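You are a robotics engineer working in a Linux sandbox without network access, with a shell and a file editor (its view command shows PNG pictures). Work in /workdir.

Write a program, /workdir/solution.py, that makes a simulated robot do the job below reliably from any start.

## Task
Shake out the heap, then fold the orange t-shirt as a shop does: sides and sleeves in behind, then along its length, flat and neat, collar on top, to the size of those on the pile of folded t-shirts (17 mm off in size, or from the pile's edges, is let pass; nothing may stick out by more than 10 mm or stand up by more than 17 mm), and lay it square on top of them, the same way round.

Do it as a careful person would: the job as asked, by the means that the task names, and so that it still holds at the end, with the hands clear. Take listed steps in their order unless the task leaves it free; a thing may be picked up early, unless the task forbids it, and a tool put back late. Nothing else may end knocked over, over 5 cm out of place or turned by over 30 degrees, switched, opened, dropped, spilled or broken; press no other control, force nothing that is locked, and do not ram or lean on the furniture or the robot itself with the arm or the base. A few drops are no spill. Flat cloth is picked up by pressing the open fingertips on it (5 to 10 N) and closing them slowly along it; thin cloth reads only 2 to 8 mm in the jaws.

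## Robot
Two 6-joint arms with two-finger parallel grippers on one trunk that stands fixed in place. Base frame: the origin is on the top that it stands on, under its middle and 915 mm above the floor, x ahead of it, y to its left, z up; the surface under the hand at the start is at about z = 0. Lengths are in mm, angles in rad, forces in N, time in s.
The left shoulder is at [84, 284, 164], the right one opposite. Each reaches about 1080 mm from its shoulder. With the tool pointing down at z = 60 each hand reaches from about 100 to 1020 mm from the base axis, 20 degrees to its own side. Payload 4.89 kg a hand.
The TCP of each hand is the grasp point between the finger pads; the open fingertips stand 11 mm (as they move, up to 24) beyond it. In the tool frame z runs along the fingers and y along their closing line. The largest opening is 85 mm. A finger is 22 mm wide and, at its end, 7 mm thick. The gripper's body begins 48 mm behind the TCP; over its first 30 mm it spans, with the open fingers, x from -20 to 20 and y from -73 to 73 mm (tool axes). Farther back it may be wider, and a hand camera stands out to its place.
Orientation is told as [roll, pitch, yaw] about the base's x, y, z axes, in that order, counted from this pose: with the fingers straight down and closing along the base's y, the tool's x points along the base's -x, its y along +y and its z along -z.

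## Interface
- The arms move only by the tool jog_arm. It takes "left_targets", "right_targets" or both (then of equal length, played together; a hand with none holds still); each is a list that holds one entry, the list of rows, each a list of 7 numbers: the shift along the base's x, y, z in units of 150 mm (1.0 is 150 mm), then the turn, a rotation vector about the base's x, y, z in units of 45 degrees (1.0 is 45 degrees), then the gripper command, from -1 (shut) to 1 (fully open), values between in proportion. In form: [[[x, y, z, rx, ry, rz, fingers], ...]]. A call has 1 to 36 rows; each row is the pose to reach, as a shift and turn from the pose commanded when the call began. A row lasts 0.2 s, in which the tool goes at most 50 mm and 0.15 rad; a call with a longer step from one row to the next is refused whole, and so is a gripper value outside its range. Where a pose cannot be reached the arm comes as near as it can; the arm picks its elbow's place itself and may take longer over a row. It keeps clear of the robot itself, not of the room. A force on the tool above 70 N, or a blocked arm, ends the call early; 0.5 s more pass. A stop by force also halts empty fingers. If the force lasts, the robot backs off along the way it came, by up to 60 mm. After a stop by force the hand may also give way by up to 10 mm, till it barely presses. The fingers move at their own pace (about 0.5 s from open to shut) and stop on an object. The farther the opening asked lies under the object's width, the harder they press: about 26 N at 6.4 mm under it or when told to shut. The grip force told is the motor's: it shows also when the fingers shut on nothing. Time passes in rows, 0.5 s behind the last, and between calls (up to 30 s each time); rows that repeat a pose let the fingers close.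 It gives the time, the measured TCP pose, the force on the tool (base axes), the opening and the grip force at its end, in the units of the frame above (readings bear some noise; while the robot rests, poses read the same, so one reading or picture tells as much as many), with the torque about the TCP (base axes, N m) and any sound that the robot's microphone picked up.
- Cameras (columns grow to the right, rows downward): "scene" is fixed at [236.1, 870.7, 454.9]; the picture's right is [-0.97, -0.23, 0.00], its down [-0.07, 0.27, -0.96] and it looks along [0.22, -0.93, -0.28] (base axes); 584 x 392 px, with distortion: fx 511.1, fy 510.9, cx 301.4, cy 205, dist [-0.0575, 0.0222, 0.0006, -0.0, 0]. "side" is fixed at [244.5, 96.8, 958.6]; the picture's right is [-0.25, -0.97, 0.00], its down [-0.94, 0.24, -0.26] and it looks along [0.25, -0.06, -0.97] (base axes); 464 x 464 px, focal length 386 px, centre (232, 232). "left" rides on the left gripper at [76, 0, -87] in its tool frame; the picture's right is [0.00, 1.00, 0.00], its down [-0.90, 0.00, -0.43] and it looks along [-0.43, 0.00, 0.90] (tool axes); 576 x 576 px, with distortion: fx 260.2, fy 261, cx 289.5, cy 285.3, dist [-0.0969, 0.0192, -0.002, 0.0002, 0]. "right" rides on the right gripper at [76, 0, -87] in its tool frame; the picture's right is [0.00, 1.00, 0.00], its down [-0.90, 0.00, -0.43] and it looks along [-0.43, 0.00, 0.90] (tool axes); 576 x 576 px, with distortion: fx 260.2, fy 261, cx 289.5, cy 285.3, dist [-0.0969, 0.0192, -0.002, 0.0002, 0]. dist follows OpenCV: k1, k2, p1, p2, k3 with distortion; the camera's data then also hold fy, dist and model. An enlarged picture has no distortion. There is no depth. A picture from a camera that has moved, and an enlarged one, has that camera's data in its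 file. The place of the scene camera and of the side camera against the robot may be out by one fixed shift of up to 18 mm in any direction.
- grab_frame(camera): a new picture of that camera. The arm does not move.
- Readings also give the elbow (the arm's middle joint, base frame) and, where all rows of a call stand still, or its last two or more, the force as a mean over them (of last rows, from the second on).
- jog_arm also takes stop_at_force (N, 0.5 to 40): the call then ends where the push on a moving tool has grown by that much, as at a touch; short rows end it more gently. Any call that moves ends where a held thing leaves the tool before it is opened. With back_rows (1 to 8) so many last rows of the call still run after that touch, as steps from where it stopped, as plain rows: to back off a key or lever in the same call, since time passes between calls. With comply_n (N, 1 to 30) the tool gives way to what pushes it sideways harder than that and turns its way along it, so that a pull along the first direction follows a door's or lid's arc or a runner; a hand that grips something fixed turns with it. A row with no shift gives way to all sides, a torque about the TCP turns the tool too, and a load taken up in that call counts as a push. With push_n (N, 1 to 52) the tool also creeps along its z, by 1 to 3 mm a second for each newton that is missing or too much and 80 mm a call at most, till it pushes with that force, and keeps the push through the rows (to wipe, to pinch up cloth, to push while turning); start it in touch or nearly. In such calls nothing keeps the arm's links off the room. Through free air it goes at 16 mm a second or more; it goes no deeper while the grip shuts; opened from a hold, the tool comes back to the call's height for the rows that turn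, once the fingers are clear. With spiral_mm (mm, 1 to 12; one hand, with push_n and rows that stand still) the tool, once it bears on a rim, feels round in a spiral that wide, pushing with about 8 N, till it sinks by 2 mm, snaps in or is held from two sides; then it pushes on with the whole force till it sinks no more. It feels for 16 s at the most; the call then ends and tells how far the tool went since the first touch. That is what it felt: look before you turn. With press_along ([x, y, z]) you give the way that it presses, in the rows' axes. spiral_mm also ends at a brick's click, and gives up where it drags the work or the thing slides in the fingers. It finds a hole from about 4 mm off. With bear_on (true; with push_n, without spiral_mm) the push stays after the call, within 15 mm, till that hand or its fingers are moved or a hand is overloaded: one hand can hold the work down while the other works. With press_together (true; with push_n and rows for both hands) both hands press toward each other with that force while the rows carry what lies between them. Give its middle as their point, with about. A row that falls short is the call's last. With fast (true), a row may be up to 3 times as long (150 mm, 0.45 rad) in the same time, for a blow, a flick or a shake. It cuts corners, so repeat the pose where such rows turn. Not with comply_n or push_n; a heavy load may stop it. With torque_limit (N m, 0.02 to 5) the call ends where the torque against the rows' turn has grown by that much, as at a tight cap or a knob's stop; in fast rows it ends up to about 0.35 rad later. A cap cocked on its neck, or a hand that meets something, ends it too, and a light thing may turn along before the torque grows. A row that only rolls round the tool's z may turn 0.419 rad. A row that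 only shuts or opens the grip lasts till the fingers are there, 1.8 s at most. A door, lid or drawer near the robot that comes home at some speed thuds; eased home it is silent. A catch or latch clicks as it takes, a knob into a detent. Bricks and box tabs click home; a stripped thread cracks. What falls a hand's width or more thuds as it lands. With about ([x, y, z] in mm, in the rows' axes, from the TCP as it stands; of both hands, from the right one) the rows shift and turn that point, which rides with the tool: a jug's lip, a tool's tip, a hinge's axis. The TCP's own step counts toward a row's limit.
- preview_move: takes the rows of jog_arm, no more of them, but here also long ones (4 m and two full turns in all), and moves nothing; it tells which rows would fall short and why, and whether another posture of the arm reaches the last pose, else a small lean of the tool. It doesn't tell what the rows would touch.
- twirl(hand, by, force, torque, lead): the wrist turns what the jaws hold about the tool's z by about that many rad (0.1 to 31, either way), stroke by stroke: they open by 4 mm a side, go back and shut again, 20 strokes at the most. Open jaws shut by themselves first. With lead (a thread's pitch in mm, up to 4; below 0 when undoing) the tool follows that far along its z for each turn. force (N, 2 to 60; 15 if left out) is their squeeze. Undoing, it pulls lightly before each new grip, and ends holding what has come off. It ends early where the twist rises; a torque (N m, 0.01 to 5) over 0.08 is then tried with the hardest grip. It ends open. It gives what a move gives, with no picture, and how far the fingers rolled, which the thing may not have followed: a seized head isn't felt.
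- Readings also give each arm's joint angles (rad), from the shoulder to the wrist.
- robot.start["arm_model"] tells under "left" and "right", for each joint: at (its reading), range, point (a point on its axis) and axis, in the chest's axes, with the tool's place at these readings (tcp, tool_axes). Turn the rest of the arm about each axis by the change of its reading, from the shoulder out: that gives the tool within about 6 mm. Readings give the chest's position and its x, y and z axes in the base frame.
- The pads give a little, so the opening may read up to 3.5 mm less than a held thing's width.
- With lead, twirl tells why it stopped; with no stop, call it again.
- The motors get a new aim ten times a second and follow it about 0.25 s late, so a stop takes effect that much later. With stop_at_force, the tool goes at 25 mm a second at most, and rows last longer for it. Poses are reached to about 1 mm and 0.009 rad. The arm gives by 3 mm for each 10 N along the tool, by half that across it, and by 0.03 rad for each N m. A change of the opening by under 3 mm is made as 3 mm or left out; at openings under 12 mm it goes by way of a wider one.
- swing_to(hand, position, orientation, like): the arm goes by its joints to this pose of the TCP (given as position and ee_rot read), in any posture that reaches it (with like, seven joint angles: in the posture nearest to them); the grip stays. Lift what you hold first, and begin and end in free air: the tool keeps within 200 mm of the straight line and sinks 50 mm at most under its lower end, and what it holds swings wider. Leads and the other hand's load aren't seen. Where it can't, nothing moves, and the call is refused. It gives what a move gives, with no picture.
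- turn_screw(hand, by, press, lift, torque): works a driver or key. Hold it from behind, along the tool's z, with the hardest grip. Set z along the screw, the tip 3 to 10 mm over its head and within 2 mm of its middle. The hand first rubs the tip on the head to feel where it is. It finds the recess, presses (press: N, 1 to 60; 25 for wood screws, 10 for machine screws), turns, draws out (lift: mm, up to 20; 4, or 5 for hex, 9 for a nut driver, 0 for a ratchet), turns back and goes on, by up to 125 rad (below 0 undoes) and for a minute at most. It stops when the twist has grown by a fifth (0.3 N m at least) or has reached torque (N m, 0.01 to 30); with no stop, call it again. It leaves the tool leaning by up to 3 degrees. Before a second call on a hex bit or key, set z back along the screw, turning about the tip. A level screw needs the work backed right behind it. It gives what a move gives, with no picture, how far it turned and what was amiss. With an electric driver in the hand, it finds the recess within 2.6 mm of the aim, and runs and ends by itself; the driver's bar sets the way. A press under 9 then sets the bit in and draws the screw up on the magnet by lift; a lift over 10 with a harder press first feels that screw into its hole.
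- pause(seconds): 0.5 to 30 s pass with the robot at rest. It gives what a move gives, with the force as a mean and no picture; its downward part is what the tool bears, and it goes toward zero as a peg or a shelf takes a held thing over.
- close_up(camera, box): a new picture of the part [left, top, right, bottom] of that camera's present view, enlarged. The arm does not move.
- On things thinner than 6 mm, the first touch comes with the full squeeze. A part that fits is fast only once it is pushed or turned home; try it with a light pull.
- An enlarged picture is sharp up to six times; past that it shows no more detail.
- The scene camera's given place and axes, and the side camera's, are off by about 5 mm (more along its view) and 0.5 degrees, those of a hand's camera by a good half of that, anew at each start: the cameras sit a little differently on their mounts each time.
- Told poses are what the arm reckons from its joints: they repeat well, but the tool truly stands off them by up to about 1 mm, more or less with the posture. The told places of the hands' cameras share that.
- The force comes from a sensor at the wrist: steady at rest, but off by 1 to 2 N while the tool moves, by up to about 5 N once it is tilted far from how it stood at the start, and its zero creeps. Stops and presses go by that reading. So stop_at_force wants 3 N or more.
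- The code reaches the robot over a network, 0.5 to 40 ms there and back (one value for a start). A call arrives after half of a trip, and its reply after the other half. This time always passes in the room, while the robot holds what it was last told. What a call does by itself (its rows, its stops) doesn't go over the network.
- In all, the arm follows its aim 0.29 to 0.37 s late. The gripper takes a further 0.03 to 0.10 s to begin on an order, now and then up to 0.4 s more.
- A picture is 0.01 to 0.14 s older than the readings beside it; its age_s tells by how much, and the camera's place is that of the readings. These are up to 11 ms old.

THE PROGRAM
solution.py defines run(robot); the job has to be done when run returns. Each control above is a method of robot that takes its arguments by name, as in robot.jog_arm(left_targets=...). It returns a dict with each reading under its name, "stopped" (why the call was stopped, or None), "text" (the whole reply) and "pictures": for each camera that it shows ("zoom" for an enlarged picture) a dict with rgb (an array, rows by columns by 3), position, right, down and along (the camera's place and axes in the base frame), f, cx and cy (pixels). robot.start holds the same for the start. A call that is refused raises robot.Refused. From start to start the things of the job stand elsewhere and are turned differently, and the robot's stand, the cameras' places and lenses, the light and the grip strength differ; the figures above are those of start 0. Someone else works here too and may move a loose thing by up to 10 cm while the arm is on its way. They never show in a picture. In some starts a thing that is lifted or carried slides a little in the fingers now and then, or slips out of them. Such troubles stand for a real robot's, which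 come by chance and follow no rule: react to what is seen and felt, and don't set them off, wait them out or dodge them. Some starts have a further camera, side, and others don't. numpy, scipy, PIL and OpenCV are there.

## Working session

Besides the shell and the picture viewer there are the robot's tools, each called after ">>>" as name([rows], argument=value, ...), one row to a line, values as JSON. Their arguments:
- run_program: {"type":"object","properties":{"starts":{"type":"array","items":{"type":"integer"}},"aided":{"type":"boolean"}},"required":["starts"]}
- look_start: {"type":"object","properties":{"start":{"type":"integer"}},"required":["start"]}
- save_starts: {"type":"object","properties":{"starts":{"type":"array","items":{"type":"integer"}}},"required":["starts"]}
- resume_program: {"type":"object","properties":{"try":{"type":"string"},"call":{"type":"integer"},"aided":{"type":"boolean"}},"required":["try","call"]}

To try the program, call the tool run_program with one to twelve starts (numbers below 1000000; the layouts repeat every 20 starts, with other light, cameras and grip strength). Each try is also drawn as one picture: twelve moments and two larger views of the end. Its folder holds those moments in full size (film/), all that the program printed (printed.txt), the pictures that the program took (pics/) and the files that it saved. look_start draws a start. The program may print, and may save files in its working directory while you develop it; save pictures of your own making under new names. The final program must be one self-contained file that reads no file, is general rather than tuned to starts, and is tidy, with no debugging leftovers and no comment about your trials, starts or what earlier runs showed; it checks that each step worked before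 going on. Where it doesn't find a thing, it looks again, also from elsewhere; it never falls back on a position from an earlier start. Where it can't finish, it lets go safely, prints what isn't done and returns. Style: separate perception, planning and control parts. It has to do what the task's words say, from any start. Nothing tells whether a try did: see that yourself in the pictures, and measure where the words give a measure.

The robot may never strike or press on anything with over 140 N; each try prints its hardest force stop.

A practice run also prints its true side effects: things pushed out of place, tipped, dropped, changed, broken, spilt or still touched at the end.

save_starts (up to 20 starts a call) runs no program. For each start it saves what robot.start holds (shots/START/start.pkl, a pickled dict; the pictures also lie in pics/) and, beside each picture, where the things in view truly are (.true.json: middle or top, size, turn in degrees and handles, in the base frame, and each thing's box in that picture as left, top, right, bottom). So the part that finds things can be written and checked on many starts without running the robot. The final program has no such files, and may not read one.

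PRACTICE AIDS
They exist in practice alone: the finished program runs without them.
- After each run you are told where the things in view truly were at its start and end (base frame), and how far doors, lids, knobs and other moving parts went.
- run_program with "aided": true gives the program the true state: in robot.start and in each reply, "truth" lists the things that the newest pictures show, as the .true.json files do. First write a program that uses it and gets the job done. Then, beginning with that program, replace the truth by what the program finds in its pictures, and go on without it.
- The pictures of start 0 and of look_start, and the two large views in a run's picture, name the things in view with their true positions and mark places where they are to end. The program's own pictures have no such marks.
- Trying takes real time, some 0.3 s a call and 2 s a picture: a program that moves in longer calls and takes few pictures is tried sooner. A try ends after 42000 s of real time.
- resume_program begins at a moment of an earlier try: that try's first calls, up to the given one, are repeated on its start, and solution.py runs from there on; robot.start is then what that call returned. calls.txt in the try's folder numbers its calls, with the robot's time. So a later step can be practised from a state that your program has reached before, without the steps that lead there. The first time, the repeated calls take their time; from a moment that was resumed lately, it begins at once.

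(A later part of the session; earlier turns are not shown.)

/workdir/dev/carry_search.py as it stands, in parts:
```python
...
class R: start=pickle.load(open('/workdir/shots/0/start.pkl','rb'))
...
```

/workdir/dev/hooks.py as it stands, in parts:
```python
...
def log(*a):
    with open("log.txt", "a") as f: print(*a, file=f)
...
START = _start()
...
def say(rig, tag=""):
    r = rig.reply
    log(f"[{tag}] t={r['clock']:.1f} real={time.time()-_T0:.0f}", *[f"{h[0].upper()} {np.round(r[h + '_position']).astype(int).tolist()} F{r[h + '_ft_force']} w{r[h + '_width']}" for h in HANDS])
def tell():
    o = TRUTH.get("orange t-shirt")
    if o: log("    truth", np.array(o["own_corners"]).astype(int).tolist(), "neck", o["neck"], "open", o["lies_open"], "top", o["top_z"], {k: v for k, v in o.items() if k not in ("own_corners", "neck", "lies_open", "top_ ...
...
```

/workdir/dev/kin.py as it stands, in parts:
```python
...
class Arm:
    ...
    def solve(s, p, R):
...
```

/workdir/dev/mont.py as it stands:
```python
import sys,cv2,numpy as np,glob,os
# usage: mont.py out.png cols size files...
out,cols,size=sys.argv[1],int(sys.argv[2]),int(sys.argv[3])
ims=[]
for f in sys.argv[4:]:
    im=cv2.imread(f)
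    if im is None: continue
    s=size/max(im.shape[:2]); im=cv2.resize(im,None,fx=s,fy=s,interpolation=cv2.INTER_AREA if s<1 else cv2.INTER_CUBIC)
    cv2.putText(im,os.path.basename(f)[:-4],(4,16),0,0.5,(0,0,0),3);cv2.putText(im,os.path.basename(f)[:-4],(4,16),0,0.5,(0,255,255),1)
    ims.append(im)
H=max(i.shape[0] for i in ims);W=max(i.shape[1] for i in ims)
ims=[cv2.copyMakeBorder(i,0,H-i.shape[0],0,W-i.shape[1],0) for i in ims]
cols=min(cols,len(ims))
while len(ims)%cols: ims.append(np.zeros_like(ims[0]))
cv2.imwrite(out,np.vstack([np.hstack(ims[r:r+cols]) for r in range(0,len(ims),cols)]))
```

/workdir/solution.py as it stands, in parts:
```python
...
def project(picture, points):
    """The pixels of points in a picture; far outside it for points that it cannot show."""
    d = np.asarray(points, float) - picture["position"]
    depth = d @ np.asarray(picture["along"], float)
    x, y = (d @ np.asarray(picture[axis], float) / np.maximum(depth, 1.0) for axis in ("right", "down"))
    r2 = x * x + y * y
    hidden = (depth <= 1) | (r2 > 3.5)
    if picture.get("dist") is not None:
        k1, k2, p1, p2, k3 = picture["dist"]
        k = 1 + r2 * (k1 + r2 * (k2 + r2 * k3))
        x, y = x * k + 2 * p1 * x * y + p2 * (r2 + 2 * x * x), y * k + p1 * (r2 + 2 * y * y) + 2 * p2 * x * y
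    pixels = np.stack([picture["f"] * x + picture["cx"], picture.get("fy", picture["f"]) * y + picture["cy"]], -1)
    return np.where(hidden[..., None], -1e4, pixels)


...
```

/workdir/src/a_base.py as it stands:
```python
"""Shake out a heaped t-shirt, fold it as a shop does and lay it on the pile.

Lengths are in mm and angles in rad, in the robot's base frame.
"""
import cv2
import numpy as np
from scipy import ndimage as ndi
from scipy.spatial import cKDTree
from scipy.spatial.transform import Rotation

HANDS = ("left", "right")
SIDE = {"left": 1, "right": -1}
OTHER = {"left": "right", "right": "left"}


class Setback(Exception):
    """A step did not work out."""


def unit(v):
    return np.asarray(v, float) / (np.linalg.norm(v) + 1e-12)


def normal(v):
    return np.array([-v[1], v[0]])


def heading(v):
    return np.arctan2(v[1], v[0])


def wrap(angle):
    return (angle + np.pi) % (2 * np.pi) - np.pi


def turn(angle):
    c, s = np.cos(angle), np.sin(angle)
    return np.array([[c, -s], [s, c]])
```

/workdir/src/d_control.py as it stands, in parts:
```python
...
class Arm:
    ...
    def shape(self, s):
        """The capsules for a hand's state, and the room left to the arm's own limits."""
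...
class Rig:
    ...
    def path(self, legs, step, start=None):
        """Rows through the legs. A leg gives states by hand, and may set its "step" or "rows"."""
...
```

View /tmp/m.png

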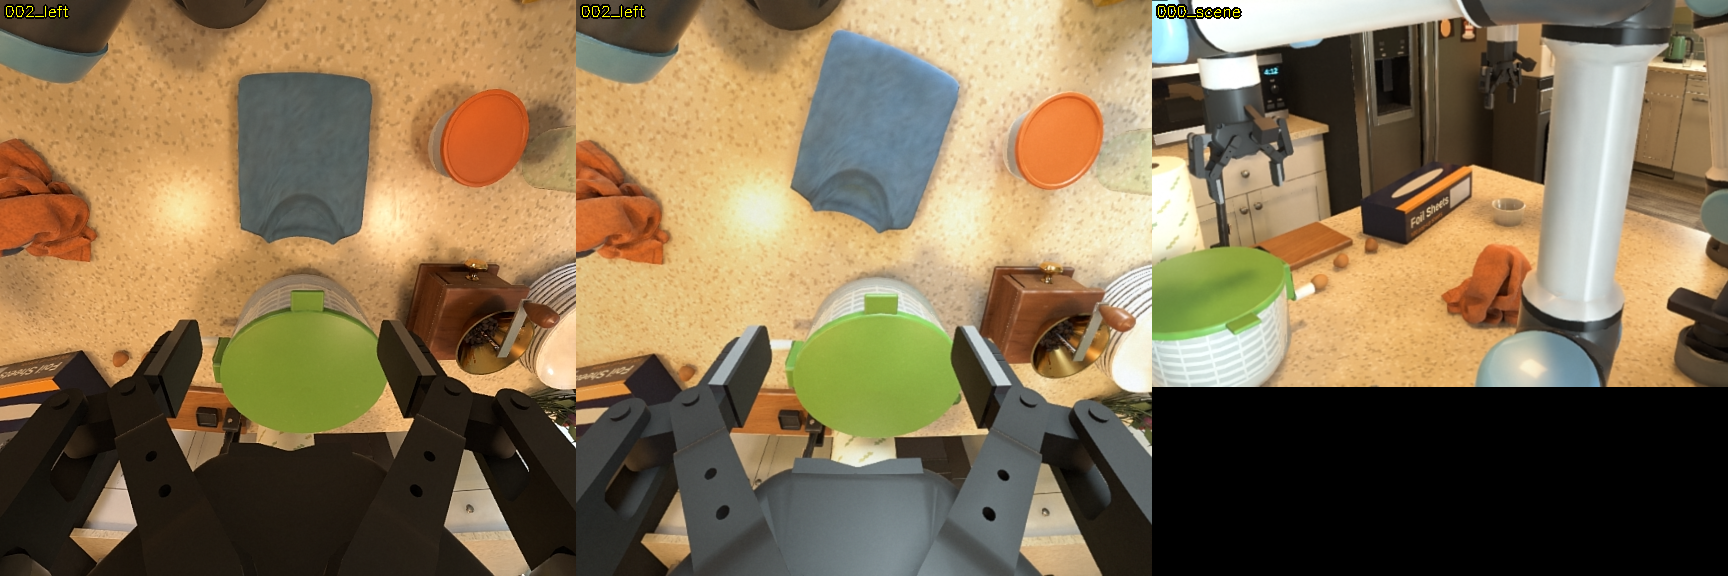

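```bash
cd /workdir
cat > src/b_cam.py <<'E'
# ---------------------------------------------------------------- perception

def project(picture, points):
    """The pixels of points in a picture; far outside it for points that it cannot show."""
    d = np.asarray(points, float) - picture["position"]
    depth = d @ np.asarray(picture["along"], float)
    x, y = (d @ np.asarray(picture[axis], float) / np.maximum(depth, 1.0) for axis in ("right", "down"))
    r2 = x * x + y * y
    hidden = (depth <= 1) | (r2 > 3.5)
    if picture.get("dist") is not None:
        k1, k2, p1, p2, k3 = picture["dist"]
        k = 1 + r2 * (k1 + r2 * (k2 + r2 * k3))
        x, y = x * k + 2 * p1 * x * y + p2 * (r2 + 2 * x * x), y * k + p1 * (r2 + 2 * y * y) + 2 * p2 * x * y
    pixels = np.stack([picture["f"] * x + picture["cx"], picture.get("fy", picture["f"]) * y + picture["cy"]], -1)
    return np.where(hidden[..., None], -1e4, pixels)


class Grid:
    """A part of the counter, divided into cells, as seen from straight above."""

    CELL = 2.0

    def __init__(self, x_range, y_range):
        self.corner = np.array([x_range[1], y_range[1]], float)
        self.shape = (int(np.ptp(x_range) / self.CELL), int(np.ptp(y_range) / self.CELL))
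        self.points = self.corner - self.CELL * np.moveaxis(np.indices(self.shape), 0, -1)

    def cells(self, points):
        return (self.corner - points) / self.CELL

    def view(self, picture, z):
        """The picture laid on the level z, and its hues against the counter's: green and blue to red."""
        pixels = project(picture, np.dstack([self.points, np.full(self.shape, z)])).astype(np.float32)
        rgb = cv2.remap(np.ascontiguousarray(picture["rgb"]), pixels[..., 0], pixels[..., 1], cv2.INTER_LINEAR)
        seen = rgb.sum(-1) > 45
        hues = np.log((rgb[..., 1:] + 3.0) / (rgb[..., :1] + 3.0))
        warm = hues[seen & (hues[..., 0] > -0.5) & (hues[..., 0] < -0.1)]
        return rgb, hues - (np.median(warm, 0) if len(warm) else 0), seen

    def depth(self, mask):
        """How far each cell lies inside a region; negative outside."""
        inner, outer = (cv2.distanceTransform(m.astype(np.uint8), cv2.DIST_L2, 5) for m in (mask, ~mask))
        return (np.where(mask, inner - 0.5, 0.5 - outer) * self.CELL).clip(-300, 300)


def largest(mask):
    count, labels, stats, _ = cv2.connectedComponentsWithStats(mask.astype(np.uint8))
    return labels == 1 + np.argmax(stats[1:, cv2.CC_STAT_AREA]) if count > 1 else mask


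def resample(ring, step):
    """Evenly spaced points round a closed outline, counter-clockwise, and their outward normals."""
    if cv2.contourArea(ring.astype(np.float32), True) < 0:
        ring = ring[::-1]
    ring = np.vstack([ring, ring[:1]])
    run = np.r_[0, np.cumsum(np.linalg.norm(np.diff(ring, axis=0), axis=1))]
    at = np.arange(0, run[-1] - step / 2, step)
    points = np.stack([np.interp(at, run, ring[:, k]) for k in (0, 1)], 1)
    along = np.roll(points, -2, 0) - np.roll(points, 2, 0)
    along /= np.linalg.norm(along, axis=1, keepdims=True) + 1e-9
    return points, np.stack([along[:, 1], -along[:, 0]], 1)


class Outline:
    """The orange shirt's silhouette on a level, from one picture or several."""

    def __init__(self, pictures, grid, z=3.0):
        self.grid, total, weight, printed = grid, 0.0, 1e-6, False
        for picture in pictures:
            self.rgb, hues, seen = grid.view(picture, z)
            green, blue = hues[..., 0], hues[..., 1]
            orange = ndi.binary_opening(seen & (green < -0.27) & (blue < -0.25), np.ones((2, 2)))
            nearby = ndi.binary_fill_holes(grid.depth(grid.depth(orange) > -50) > 50)
            ink = ndi.binary_opening(seen & nearby & ~orange & ((blue > 0.35) | (blue < -0.4)), np.ones((3, 3)))
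            cloth = ndi.binary_fill_holes(largest(orange | (nearby & (grid.depth(ink) > -12))))
            total = total + seen * grid.depth(cloth).clip(-15, 15)
            weight = weight + seen
            printed = printed | (cloth & (blue > 0.6))
        self.mask = ndi.binary_fill_holes(largest(total / weight > 0))
        self.points = grid.points[self.mask]
        self.area = len(self.points) * grid.CELL ** 2
        if self.area < 6000:
            raise Setback("the shirt is not in view")
        self.middle = self.points.mean(0)
        self.print = grid.points[printed & self.mask]
        self.shows_front = len(self.print) > 40
        self.depths = grid.depth(self.mask)
        ring = max(cv2.findContours(self.mask.astype(np.uint8), cv2.RETR_EXTERNAL, cv2.CHAIN_APPROX_NONE)[0], key=len)
        self.edge, self.normals = resample(ndi.gaussian_filter1d(grid.points[ring[:, 0, 1], ring[:, 0, 0]], 1.0, 0, mode="wrap"), 6.0)
        self.edge += self.normals * grid.CELL / 2

    def depth(self, points):
        cells = np.moveaxis(self.grid.cells(np.asarray(points, float)), -1, 0)
        return ndi.map_coordinates(self.depths, cells.reshape(2, -1), order=1, mode="nearest").reshape(cells.shape[1:])

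    def rim(self, inside, out, reach=200.0):
        """Where the outline is left on the way from a point inside it in the direction out."""
        steps = np.arange(0, reach)
        outside = np.nonzero(self.depth(inside + steps[:, None] * out) < 0)[0]
        return inside + out * (steps[outside[0]] if len(outside) else reach)

    def tip(self, point):
        """The outline's point next to a given one, and the way that the cloth points there."""
        end = self.edge[np.argmin(np.linalg.norm(self.edge - point, axis=1))]
        return end, unit(end - self.points[np.linalg.norm(self.points - end, axis=1) < 45].mean(0))


# The flat shirt's pattern: u runs across it, v along it from the collar's top.
HALF_PATTERN = np.array([(157, -436), (159, -300), (165, -182), (208, -189), (252, -107), (138, -42), (51, 0), (30, -11)], float)
PATTERN = np.vstack([HALF_PATTERN, HALF_PATTERN[::-1] * [-1, 1]])
HEM_CORNER, ARMPIT, CUFF, SLEEVE_TIP, SHOULDER = HALF_PATTERN[[0, 2, 3, 4, 5]]
LENGTH = -HEM_CORNER[1]
EDGE, EDGE_NORMALS = resample(PATTERN, 6.0)
FABRIC = np.array([(u, v) for u in np.arange(-258, 259, 4.0) for v in np.arange(-438, 3, 4.0)
                   if cv2.pointPolygonTest(PATTERN.astype(np.float32), (u, v), False) >= 0])
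CHEST = (abs(FABRIC[:, 0]) < 80) & (abs(FABRIC[:, 1] + 172) < 64)


class Lay:
    """The pattern placed on the counter and folded along straight lines."""

    def __init__(self, angle, shift, folds=(), matched=0.0):
        self.angle, self.shift, self.folds, self.matched = angle, np.asarray(shift, float), folds, matched
        self.across, self.up = turn(angle).T

    def flat(self, fabric):
        return np.asarray(fabric, float) @ turn(self.angle).T + self.shift

    def own(self, points):
        return (points - self.shift) @ turn(self.angle)

    def place(self, fabric):
        points = self.flat(fabric)
        for out, level in self.folds:
            points = points - np.clip(2 * (points @ out - level) - 6, 0, None)[..., None] * out
        return points


def likely_lays(outline):
    """Placings of the pattern that many of the outline's points vote for."""
    between = heading(outline.normals.T)[:, None] - heading(EDGE_NORMALS.T)
    pivot, angles = np.array([0, -LENGTH / 2]), np.radians(np.arange(0, 360, 3))
    votes = np.zeros((len(angles), 100, 100), np.float32)
    for k, angle in enumerate(angles):
        i, j = np.nonzero(np.cos(between - angle) > 0.97)
        bins = np.rint((outline.edge[i] - (EDGE[j] - pivot) @ turn(angle).T - outline.middle) / 6 + 50).astype(int)
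        np.add.at(votes[k], tuple(bins[((bins >= 0) & (bins < 100)).all(1)].T), 1)
        votes[k] = cv2.GaussianBlur(votes[k], (0, 0), 1.0)
    peaks = np.argwhere((votes == ndi.maximum_filter(votes, (5, 9, 9), mode="wrap")) & (votes > 0.25 * votes.max()))
    peaks = peaks[np.argsort(-votes[tuple(peaks.T)])[:40]]
    return [Lay(angles[k], outline.middle + (np.array([i, j]) - 50) * 6 - turn(angles[k]) @ pivot) for k, i, j in peaks]


def snug(outline, lay):
    """The placing, moved so that the pattern's edge lies best on the outline."""
    tree = cKDTree(outline.edge)
    for reach in (16, 12, 9, 7, 6):
        points = lay.flat(EDGE)
        distance, nearest = tree.query(points)
        near = (distance < reach) & (((EDGE_NORMALS @ turn(lay.angle).T) * outline.normals[nearest]).sum(1) > 0.8)
        if near.sum() < 8:
            break
        middle, out = points[near].mean(0), outline.normals[nearest[near]]
        arm = points[near] - middle
        slopes = np.c_[out, (arm[:, 0] * out[:, 1] - arm[:, 1] * out[:, 0]) / 100]
        misses = ((outline.edge[nearest[near]] - points[near]) * out).sum(1)
        step = np.linalg.solve(slopes.T @ slopes + 0.5 * np.eye(3), slopes.T @ misses)
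        lay = Lay(lay.angle + step[2] / 100, turn(step[2] / 100) @ (lay.shift - middle) + middle + step[:2], (), 6.0 * near.sum())
    return lay


def straight_edges(outline):
    """The outline's straight stretches, which may be folds, as outward normals and levels."""
    lines, ring = [], outline.edge.astype(np.float32)
    for points, slack, least in ((ring, 9, 45), (cv2.convexHull(ring, clockwise=False)[:, 0], 6, 70)):
        corners = cv2.approxPolyDP(points, slack, True)[:, 0]
        for a, b in zip(corners, np.roll(corners, -1, 0)):
            length, out = np.linalg.norm(b - a), -normal(unit(b - a))
            run = (ring - a) @ unit(b - a)
            near = ring[(run > 0) & (run < length) & (abs((ring - a) @ out) < 25) & (outline.normals @ out > 0.85)]
            if length > least and len(near) > 4:
                line = cv2.fitLine(near, cv2.DIST_HUBER, 0, 0.01, 0.01)[:, 0]
                out = normal(line[:2]) * np.sign(normal(line[:2]) @ out)
                if not any(out @ o > 0.999 and abs(o @ line[2:] - level) < 5 for o, level in lines):
                    lines.append((out, out @ line[2:]))
    return lines


def read_lay(outline):
    """The placing of the pattern, with up to three folds, that explains the outline best."""
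    lines, coarse = straight_edges(outline), outline.mask[1::3, 1::3]

    def covered(points):
        cells = np.clip((outline.grid.cells(points - 1) / 3).astype(int), 0, np.array(coarse.shape) - 1)
        mask = np.zeros_like(coarse)
        mask[tuple(cells.T)] = True
        return mask

    def misfit(lay):
        points = lay.place(FABRIC)
        wrong = np.count_nonzero(covered(points) != coarse) + 3 * np.count_nonzero(printed & ~covered(points[CHEST]))
        return 36.0 * wrong + 1200 * len(lay.folds) - 8 * lay.matched

    def with_folds(lay):
        for _ in range(3):
            edge = lay.place(EDGE)
            folded = [Lay(lay.angle, lay.shift, lay.folds + (line,), lay.matched) for line in lines
                      if (edge @ line[0]).max() > line[1] + 18]
            best = min([lay] + folded, key=misfit)
            if best is lay:
                break
            lay = best
        return lay

    printed = covered(outline.print)
    lays = sorted((snug(outline, lay) for lay in likely_lays(outline)), key=lambda lay: -lay.matched)
    return min(map(with_folds, lays[:20]), key=misfit)


class Block:
    """Something folded to a rectangle: its middle, the way its collar points, its size and top."""

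    def __init__(self, middle, up, width, length, top=0.0):
        self.middle, self.up, self.left = middle, up, normal(up)
        self.width, self.length, self.top = width, length, top

    def at(self, along, aside=0.0):
        return self.middle + self.up * along + self.left * aside


def box_round(points, up):
    """The rectangle round points whose length runs about along up, turned to fit their sides."""
    def spans(direction):
        return np.percentile(points @ np.c_[direction, normal(direction)], [1.5, 98.5], axis=0)
    up = min((turn(a) @ up for a in np.radians(np.arange(-12, 12.1, 0.5))), key=lambda d: np.prod(np.diff(spans(d), axis=0)))
    ends = np.percentile(points @ up, [0.02, 99.98]) + [-1, 1]
    sides = spans(up)[:, 1]
    return Block(up * ends.mean() + normal(up) * sides.mean(), up, np.ptp(sides) / 0.97, np.ptp(ends))


def find_pile(pictures, grid):
    """The top shirt of the pile: the cool-coloured rectangle on which the pictures agree."""
    def region(z):
        views = [grid.view(picture, z) for picture in pictures]
        masks = [ndi.binary_opening(seen & (hues[..., 1] > 0.62), np.ones((5, 5))) for _, hues, seen in views]
        count, labels, stats, _ = cv2.connectedComponentsWithStats(np.all(masks, 0).astype(np.uint8))
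        for k in np.argsort(-stats[1:, cv2.CC_STAT_AREA]) + 1:
            points = grid.points[labels == k].astype(np.float32)
            size = sorted(cv2.minAreaRect(points)[1])
            if 140 < size[0] and size[1] < 300 and len(points) * grid.CELL ** 2 > 0.8 * np.prod(size):
                either = ndi.binary_propagation(labels == k, mask=np.any(masks, 0) & (grid.depth(labels == k) > -25))
                return len(points) / either.sum(), z, points, views
        return 0.0, z, None, None

    agreement, level, points, views = max(map(region, np.arange(16.0, 80, 4)), key=lambda found: found[0])
    if agreement < 0.85:
        return None
    _, size, degrees = cv2.minAreaRect(points)
    block = box_round(points, turn(np.radians(degrees) + (size[1] > size[0]) * np.pi / 2)[:, 0])
    along = (points - block.middle) @ block.up
    if np.sum(along > block.length / 2 - 16) > np.sum(along < 16 - block.length / 2):
        block = Block(block.middle, -block.up, block.width, block.length)
    block.top = level
    return block


E
cat >> dev/hooks.py <<'E'
_N = [0]
def snap(o, lay=None, marks=(), text="", rings=()):
    _N[0] += 1
    im = cv2.resize(o.rgb[:, :, ::-1], None, fx=1.5, fy=1.5, interpolation=cv2.INTER_CUBIC)
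    px = lambda P: tuple(np.rint((o.grid.cells(np.asarray(P, float))[::-1] + 0.5) * 1.5 - 0.5).astype(int).tolist())
    for p in o.edge[::2]: cv2.circle(im, px(p), 0, (255, 255, 255), -1)
    if lay is not None:
        for u, p in zip(EDGE[::2], lay.place(EDGE)[::2]): cv2.circle(im, px(p), 1, (255, 0, 0) if u[1] < -430 else (0, 160, 0) if u[1] > -45 else (0, 0, 0), -1)
    for p in marks: cv2.circle(im, px(p), 5, (0, 255, 255), 1)
    for b in rings: cv2.polylines(im, [np.array([px(b.at(a * b.length / 2, s * b.width / 2)) for a, s in ((1, 1), (1, -1), (-1, -1), (-1, 1))])], True, (255, 255, 0), 1)
    text = f"s{START} v{_N[0]} {text}"
    cv2.putText(im, text, (4, im.shape[0] - 8), 0, 0.6, (0, 0, 0), 3); cv2.putText(im, text, (4, im.shape[0] - 8), 0, 0.6, (0, 255, 255), 1)
    cv2.imwrite(f"v{_N[0]:02d}.png", im); log(f"  v{_N[0]}", text); tell()
def load_pic(path):
    import json
    p = json.load(open(path[:-4] + ".json")); p["rgb"] = cv2.imread(path)[:, :, ::-1].copy()
    return p
E
cat > /tmp/t1.py <<'E'
import os,glob
os.makedirs('/tmp/w',exist_ok=True); os.chdir('/tmp/w'); os.system('rm -f /tmp/w/*')
for f in ('src/a_base.py','src/b_cam.py','dev/hooks.py'): exec(open('/workdir/'+f).read())
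G=Grid((60,644),(-400,400))
for s in (0,2,4,5,6,7,9,10,11,13,15,16):
    P=sorted(glob.glob(f'/workdir/runs/006_start{s}/pics/*.png'))
    pic=load_pic([p for p in P if '002_left' in p][0])
    b=find_pile([pic],Grid((60,560),(280,800)))
    print(s,'pile',b and (b.middle.round(),np.degrees(heading(b.up)).round(),round(b.width),round(b.length),b.top),open(f'/workdir/runs/006_start{s}/log.txt').readline()[38:110])
    looks=[(a,b) for a,b in zip(P,P[1:]) if 'left' in a and 'right' in b and abs(load_pic(a)['position'][2]-565)<25 and abs(load_pic(a)['position'][1]-270)<40 and abs(load_pic(b)['position'][1]+110)<40 and load_pic(a)['position'][0]<360]
    if len(looks)>1:
        t=time.time(); o=Outline([load_pic(p) for p in looks[1]],G); t1=time.time(); l=read_lay(o)
        snap(o,l,text=f'{s} m{l.matched:.0f} f{o.shows_front}'); print('   ',o.area,l.matched,len(o.print),round(t1-t,2),round(time.time()-t1,2))
E
python3 /tmp/t1.py; python3 dev/mont.py /tmp/m.png 5 380 /tmp/w/v*.png
```

```text
0 pile (array([289., 516.]), np.float64(6.0), 182, 227, np.float64(16.0)) centre': [299.0, 514.0, 31.0], 'size': [189.0, 229.0, 21.0], 'yaw': -85.
    102092.0 696.0 0 0.12 0.76
2 pile (array([268., 519.]), np.float64(-18.0), 180, 226, np.float64(16.0)) centre': [273.0, 518.0, 31.0], 'size': [189.0, 229.0, 21.0], 'yaw': -109
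    93144.0 720.0 0 0.09 0.61
4 pile (array([278., 534.]), np.float64(-13.0), 179, 224, np.float64(16.0)) centre': [284.0, 533.0, 31.0], 'size': [189.0, 229.0, 21.0], 'yaw': -103
5 pile (array([295., 503.]), np.float64(-10.0), 179, 223, np.float64(16.0)) centre': [300.0, 500.0, 31.0], 'size': [189.0, 229.0, 21.0], 'yaw': -100
    65564.0 306.0 0 0.13 0.85
6 pile (array([267., 504.]), np.float64(2.0), 180, 225, np.float64(16.0)) centre': [270.0, 503.0, 31.0], 'size': [189.0, 229.0, 21.0], 'yaw': -89.
    74148.0 312.0 0 0.11 0.77
7 pile (array([305., 507.]), np.float64(5.0), 178, 222, np.float64(16.0)) centre': [305.0, 506.0, 31.0], 'size': [189.0, 229.0, 21.0], 'yaw': -86.
    79868.0 774.0 140 0.11 0.86
9 pile (array([284., 514.]), np.float64(-5.0), 177, 222, np.float64(16.0)) centre': [291.0, 510.0, 31.0], 'size': [189.0, 229.0, 21.0], 'yaw': -96.
    49232.0 276.0 0 0.12 0.74
10 pile (array([298., 500.]), np.float64(5.0), 178, 223, np.float64(16.0)) centre': [304.0, 499.0, 31.0], 'size': [189.0, 229.0, 21.0], 'yaw': -86.
    80312.0 702.0 3 0.11 0.79
11 pile None centre': [283.0, 502.0, 31.0], 'size': [189.0, 229.0, 21.0], 'yaw': -100
    61196.0 402.0 0 0.12 0.8
13 pile (array([292., 529.]), np.float64(-15.0), 177, 222, np.float64(16.0)) centre': [296.0, 527.0, 31.0], 'size': [189.0, 229.0, 21.0], 'yaw': -106
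15 pile (array([297., 525.]), np.float64(-1.0), 178, 223, np.float64(16.0)) centre': [305.0, 526.0, 31.0], 'size': [189.0, 229.0, 21.0], 'yaw': -92.
    109636.0 930.0 0 0.12 0.64
16 pile (array([271., 532.]), np.float64(23.0), 179, 224, np.float64(16.0)) centre': [275.0, 532.0, 31.0], 'size': [189.0, 229.0, 21.0], 'yaw': -67.
    102304.0 900.0 0 0.15 0.9<string>:43: RuntimeWarning: overflow encountered in multiply
```

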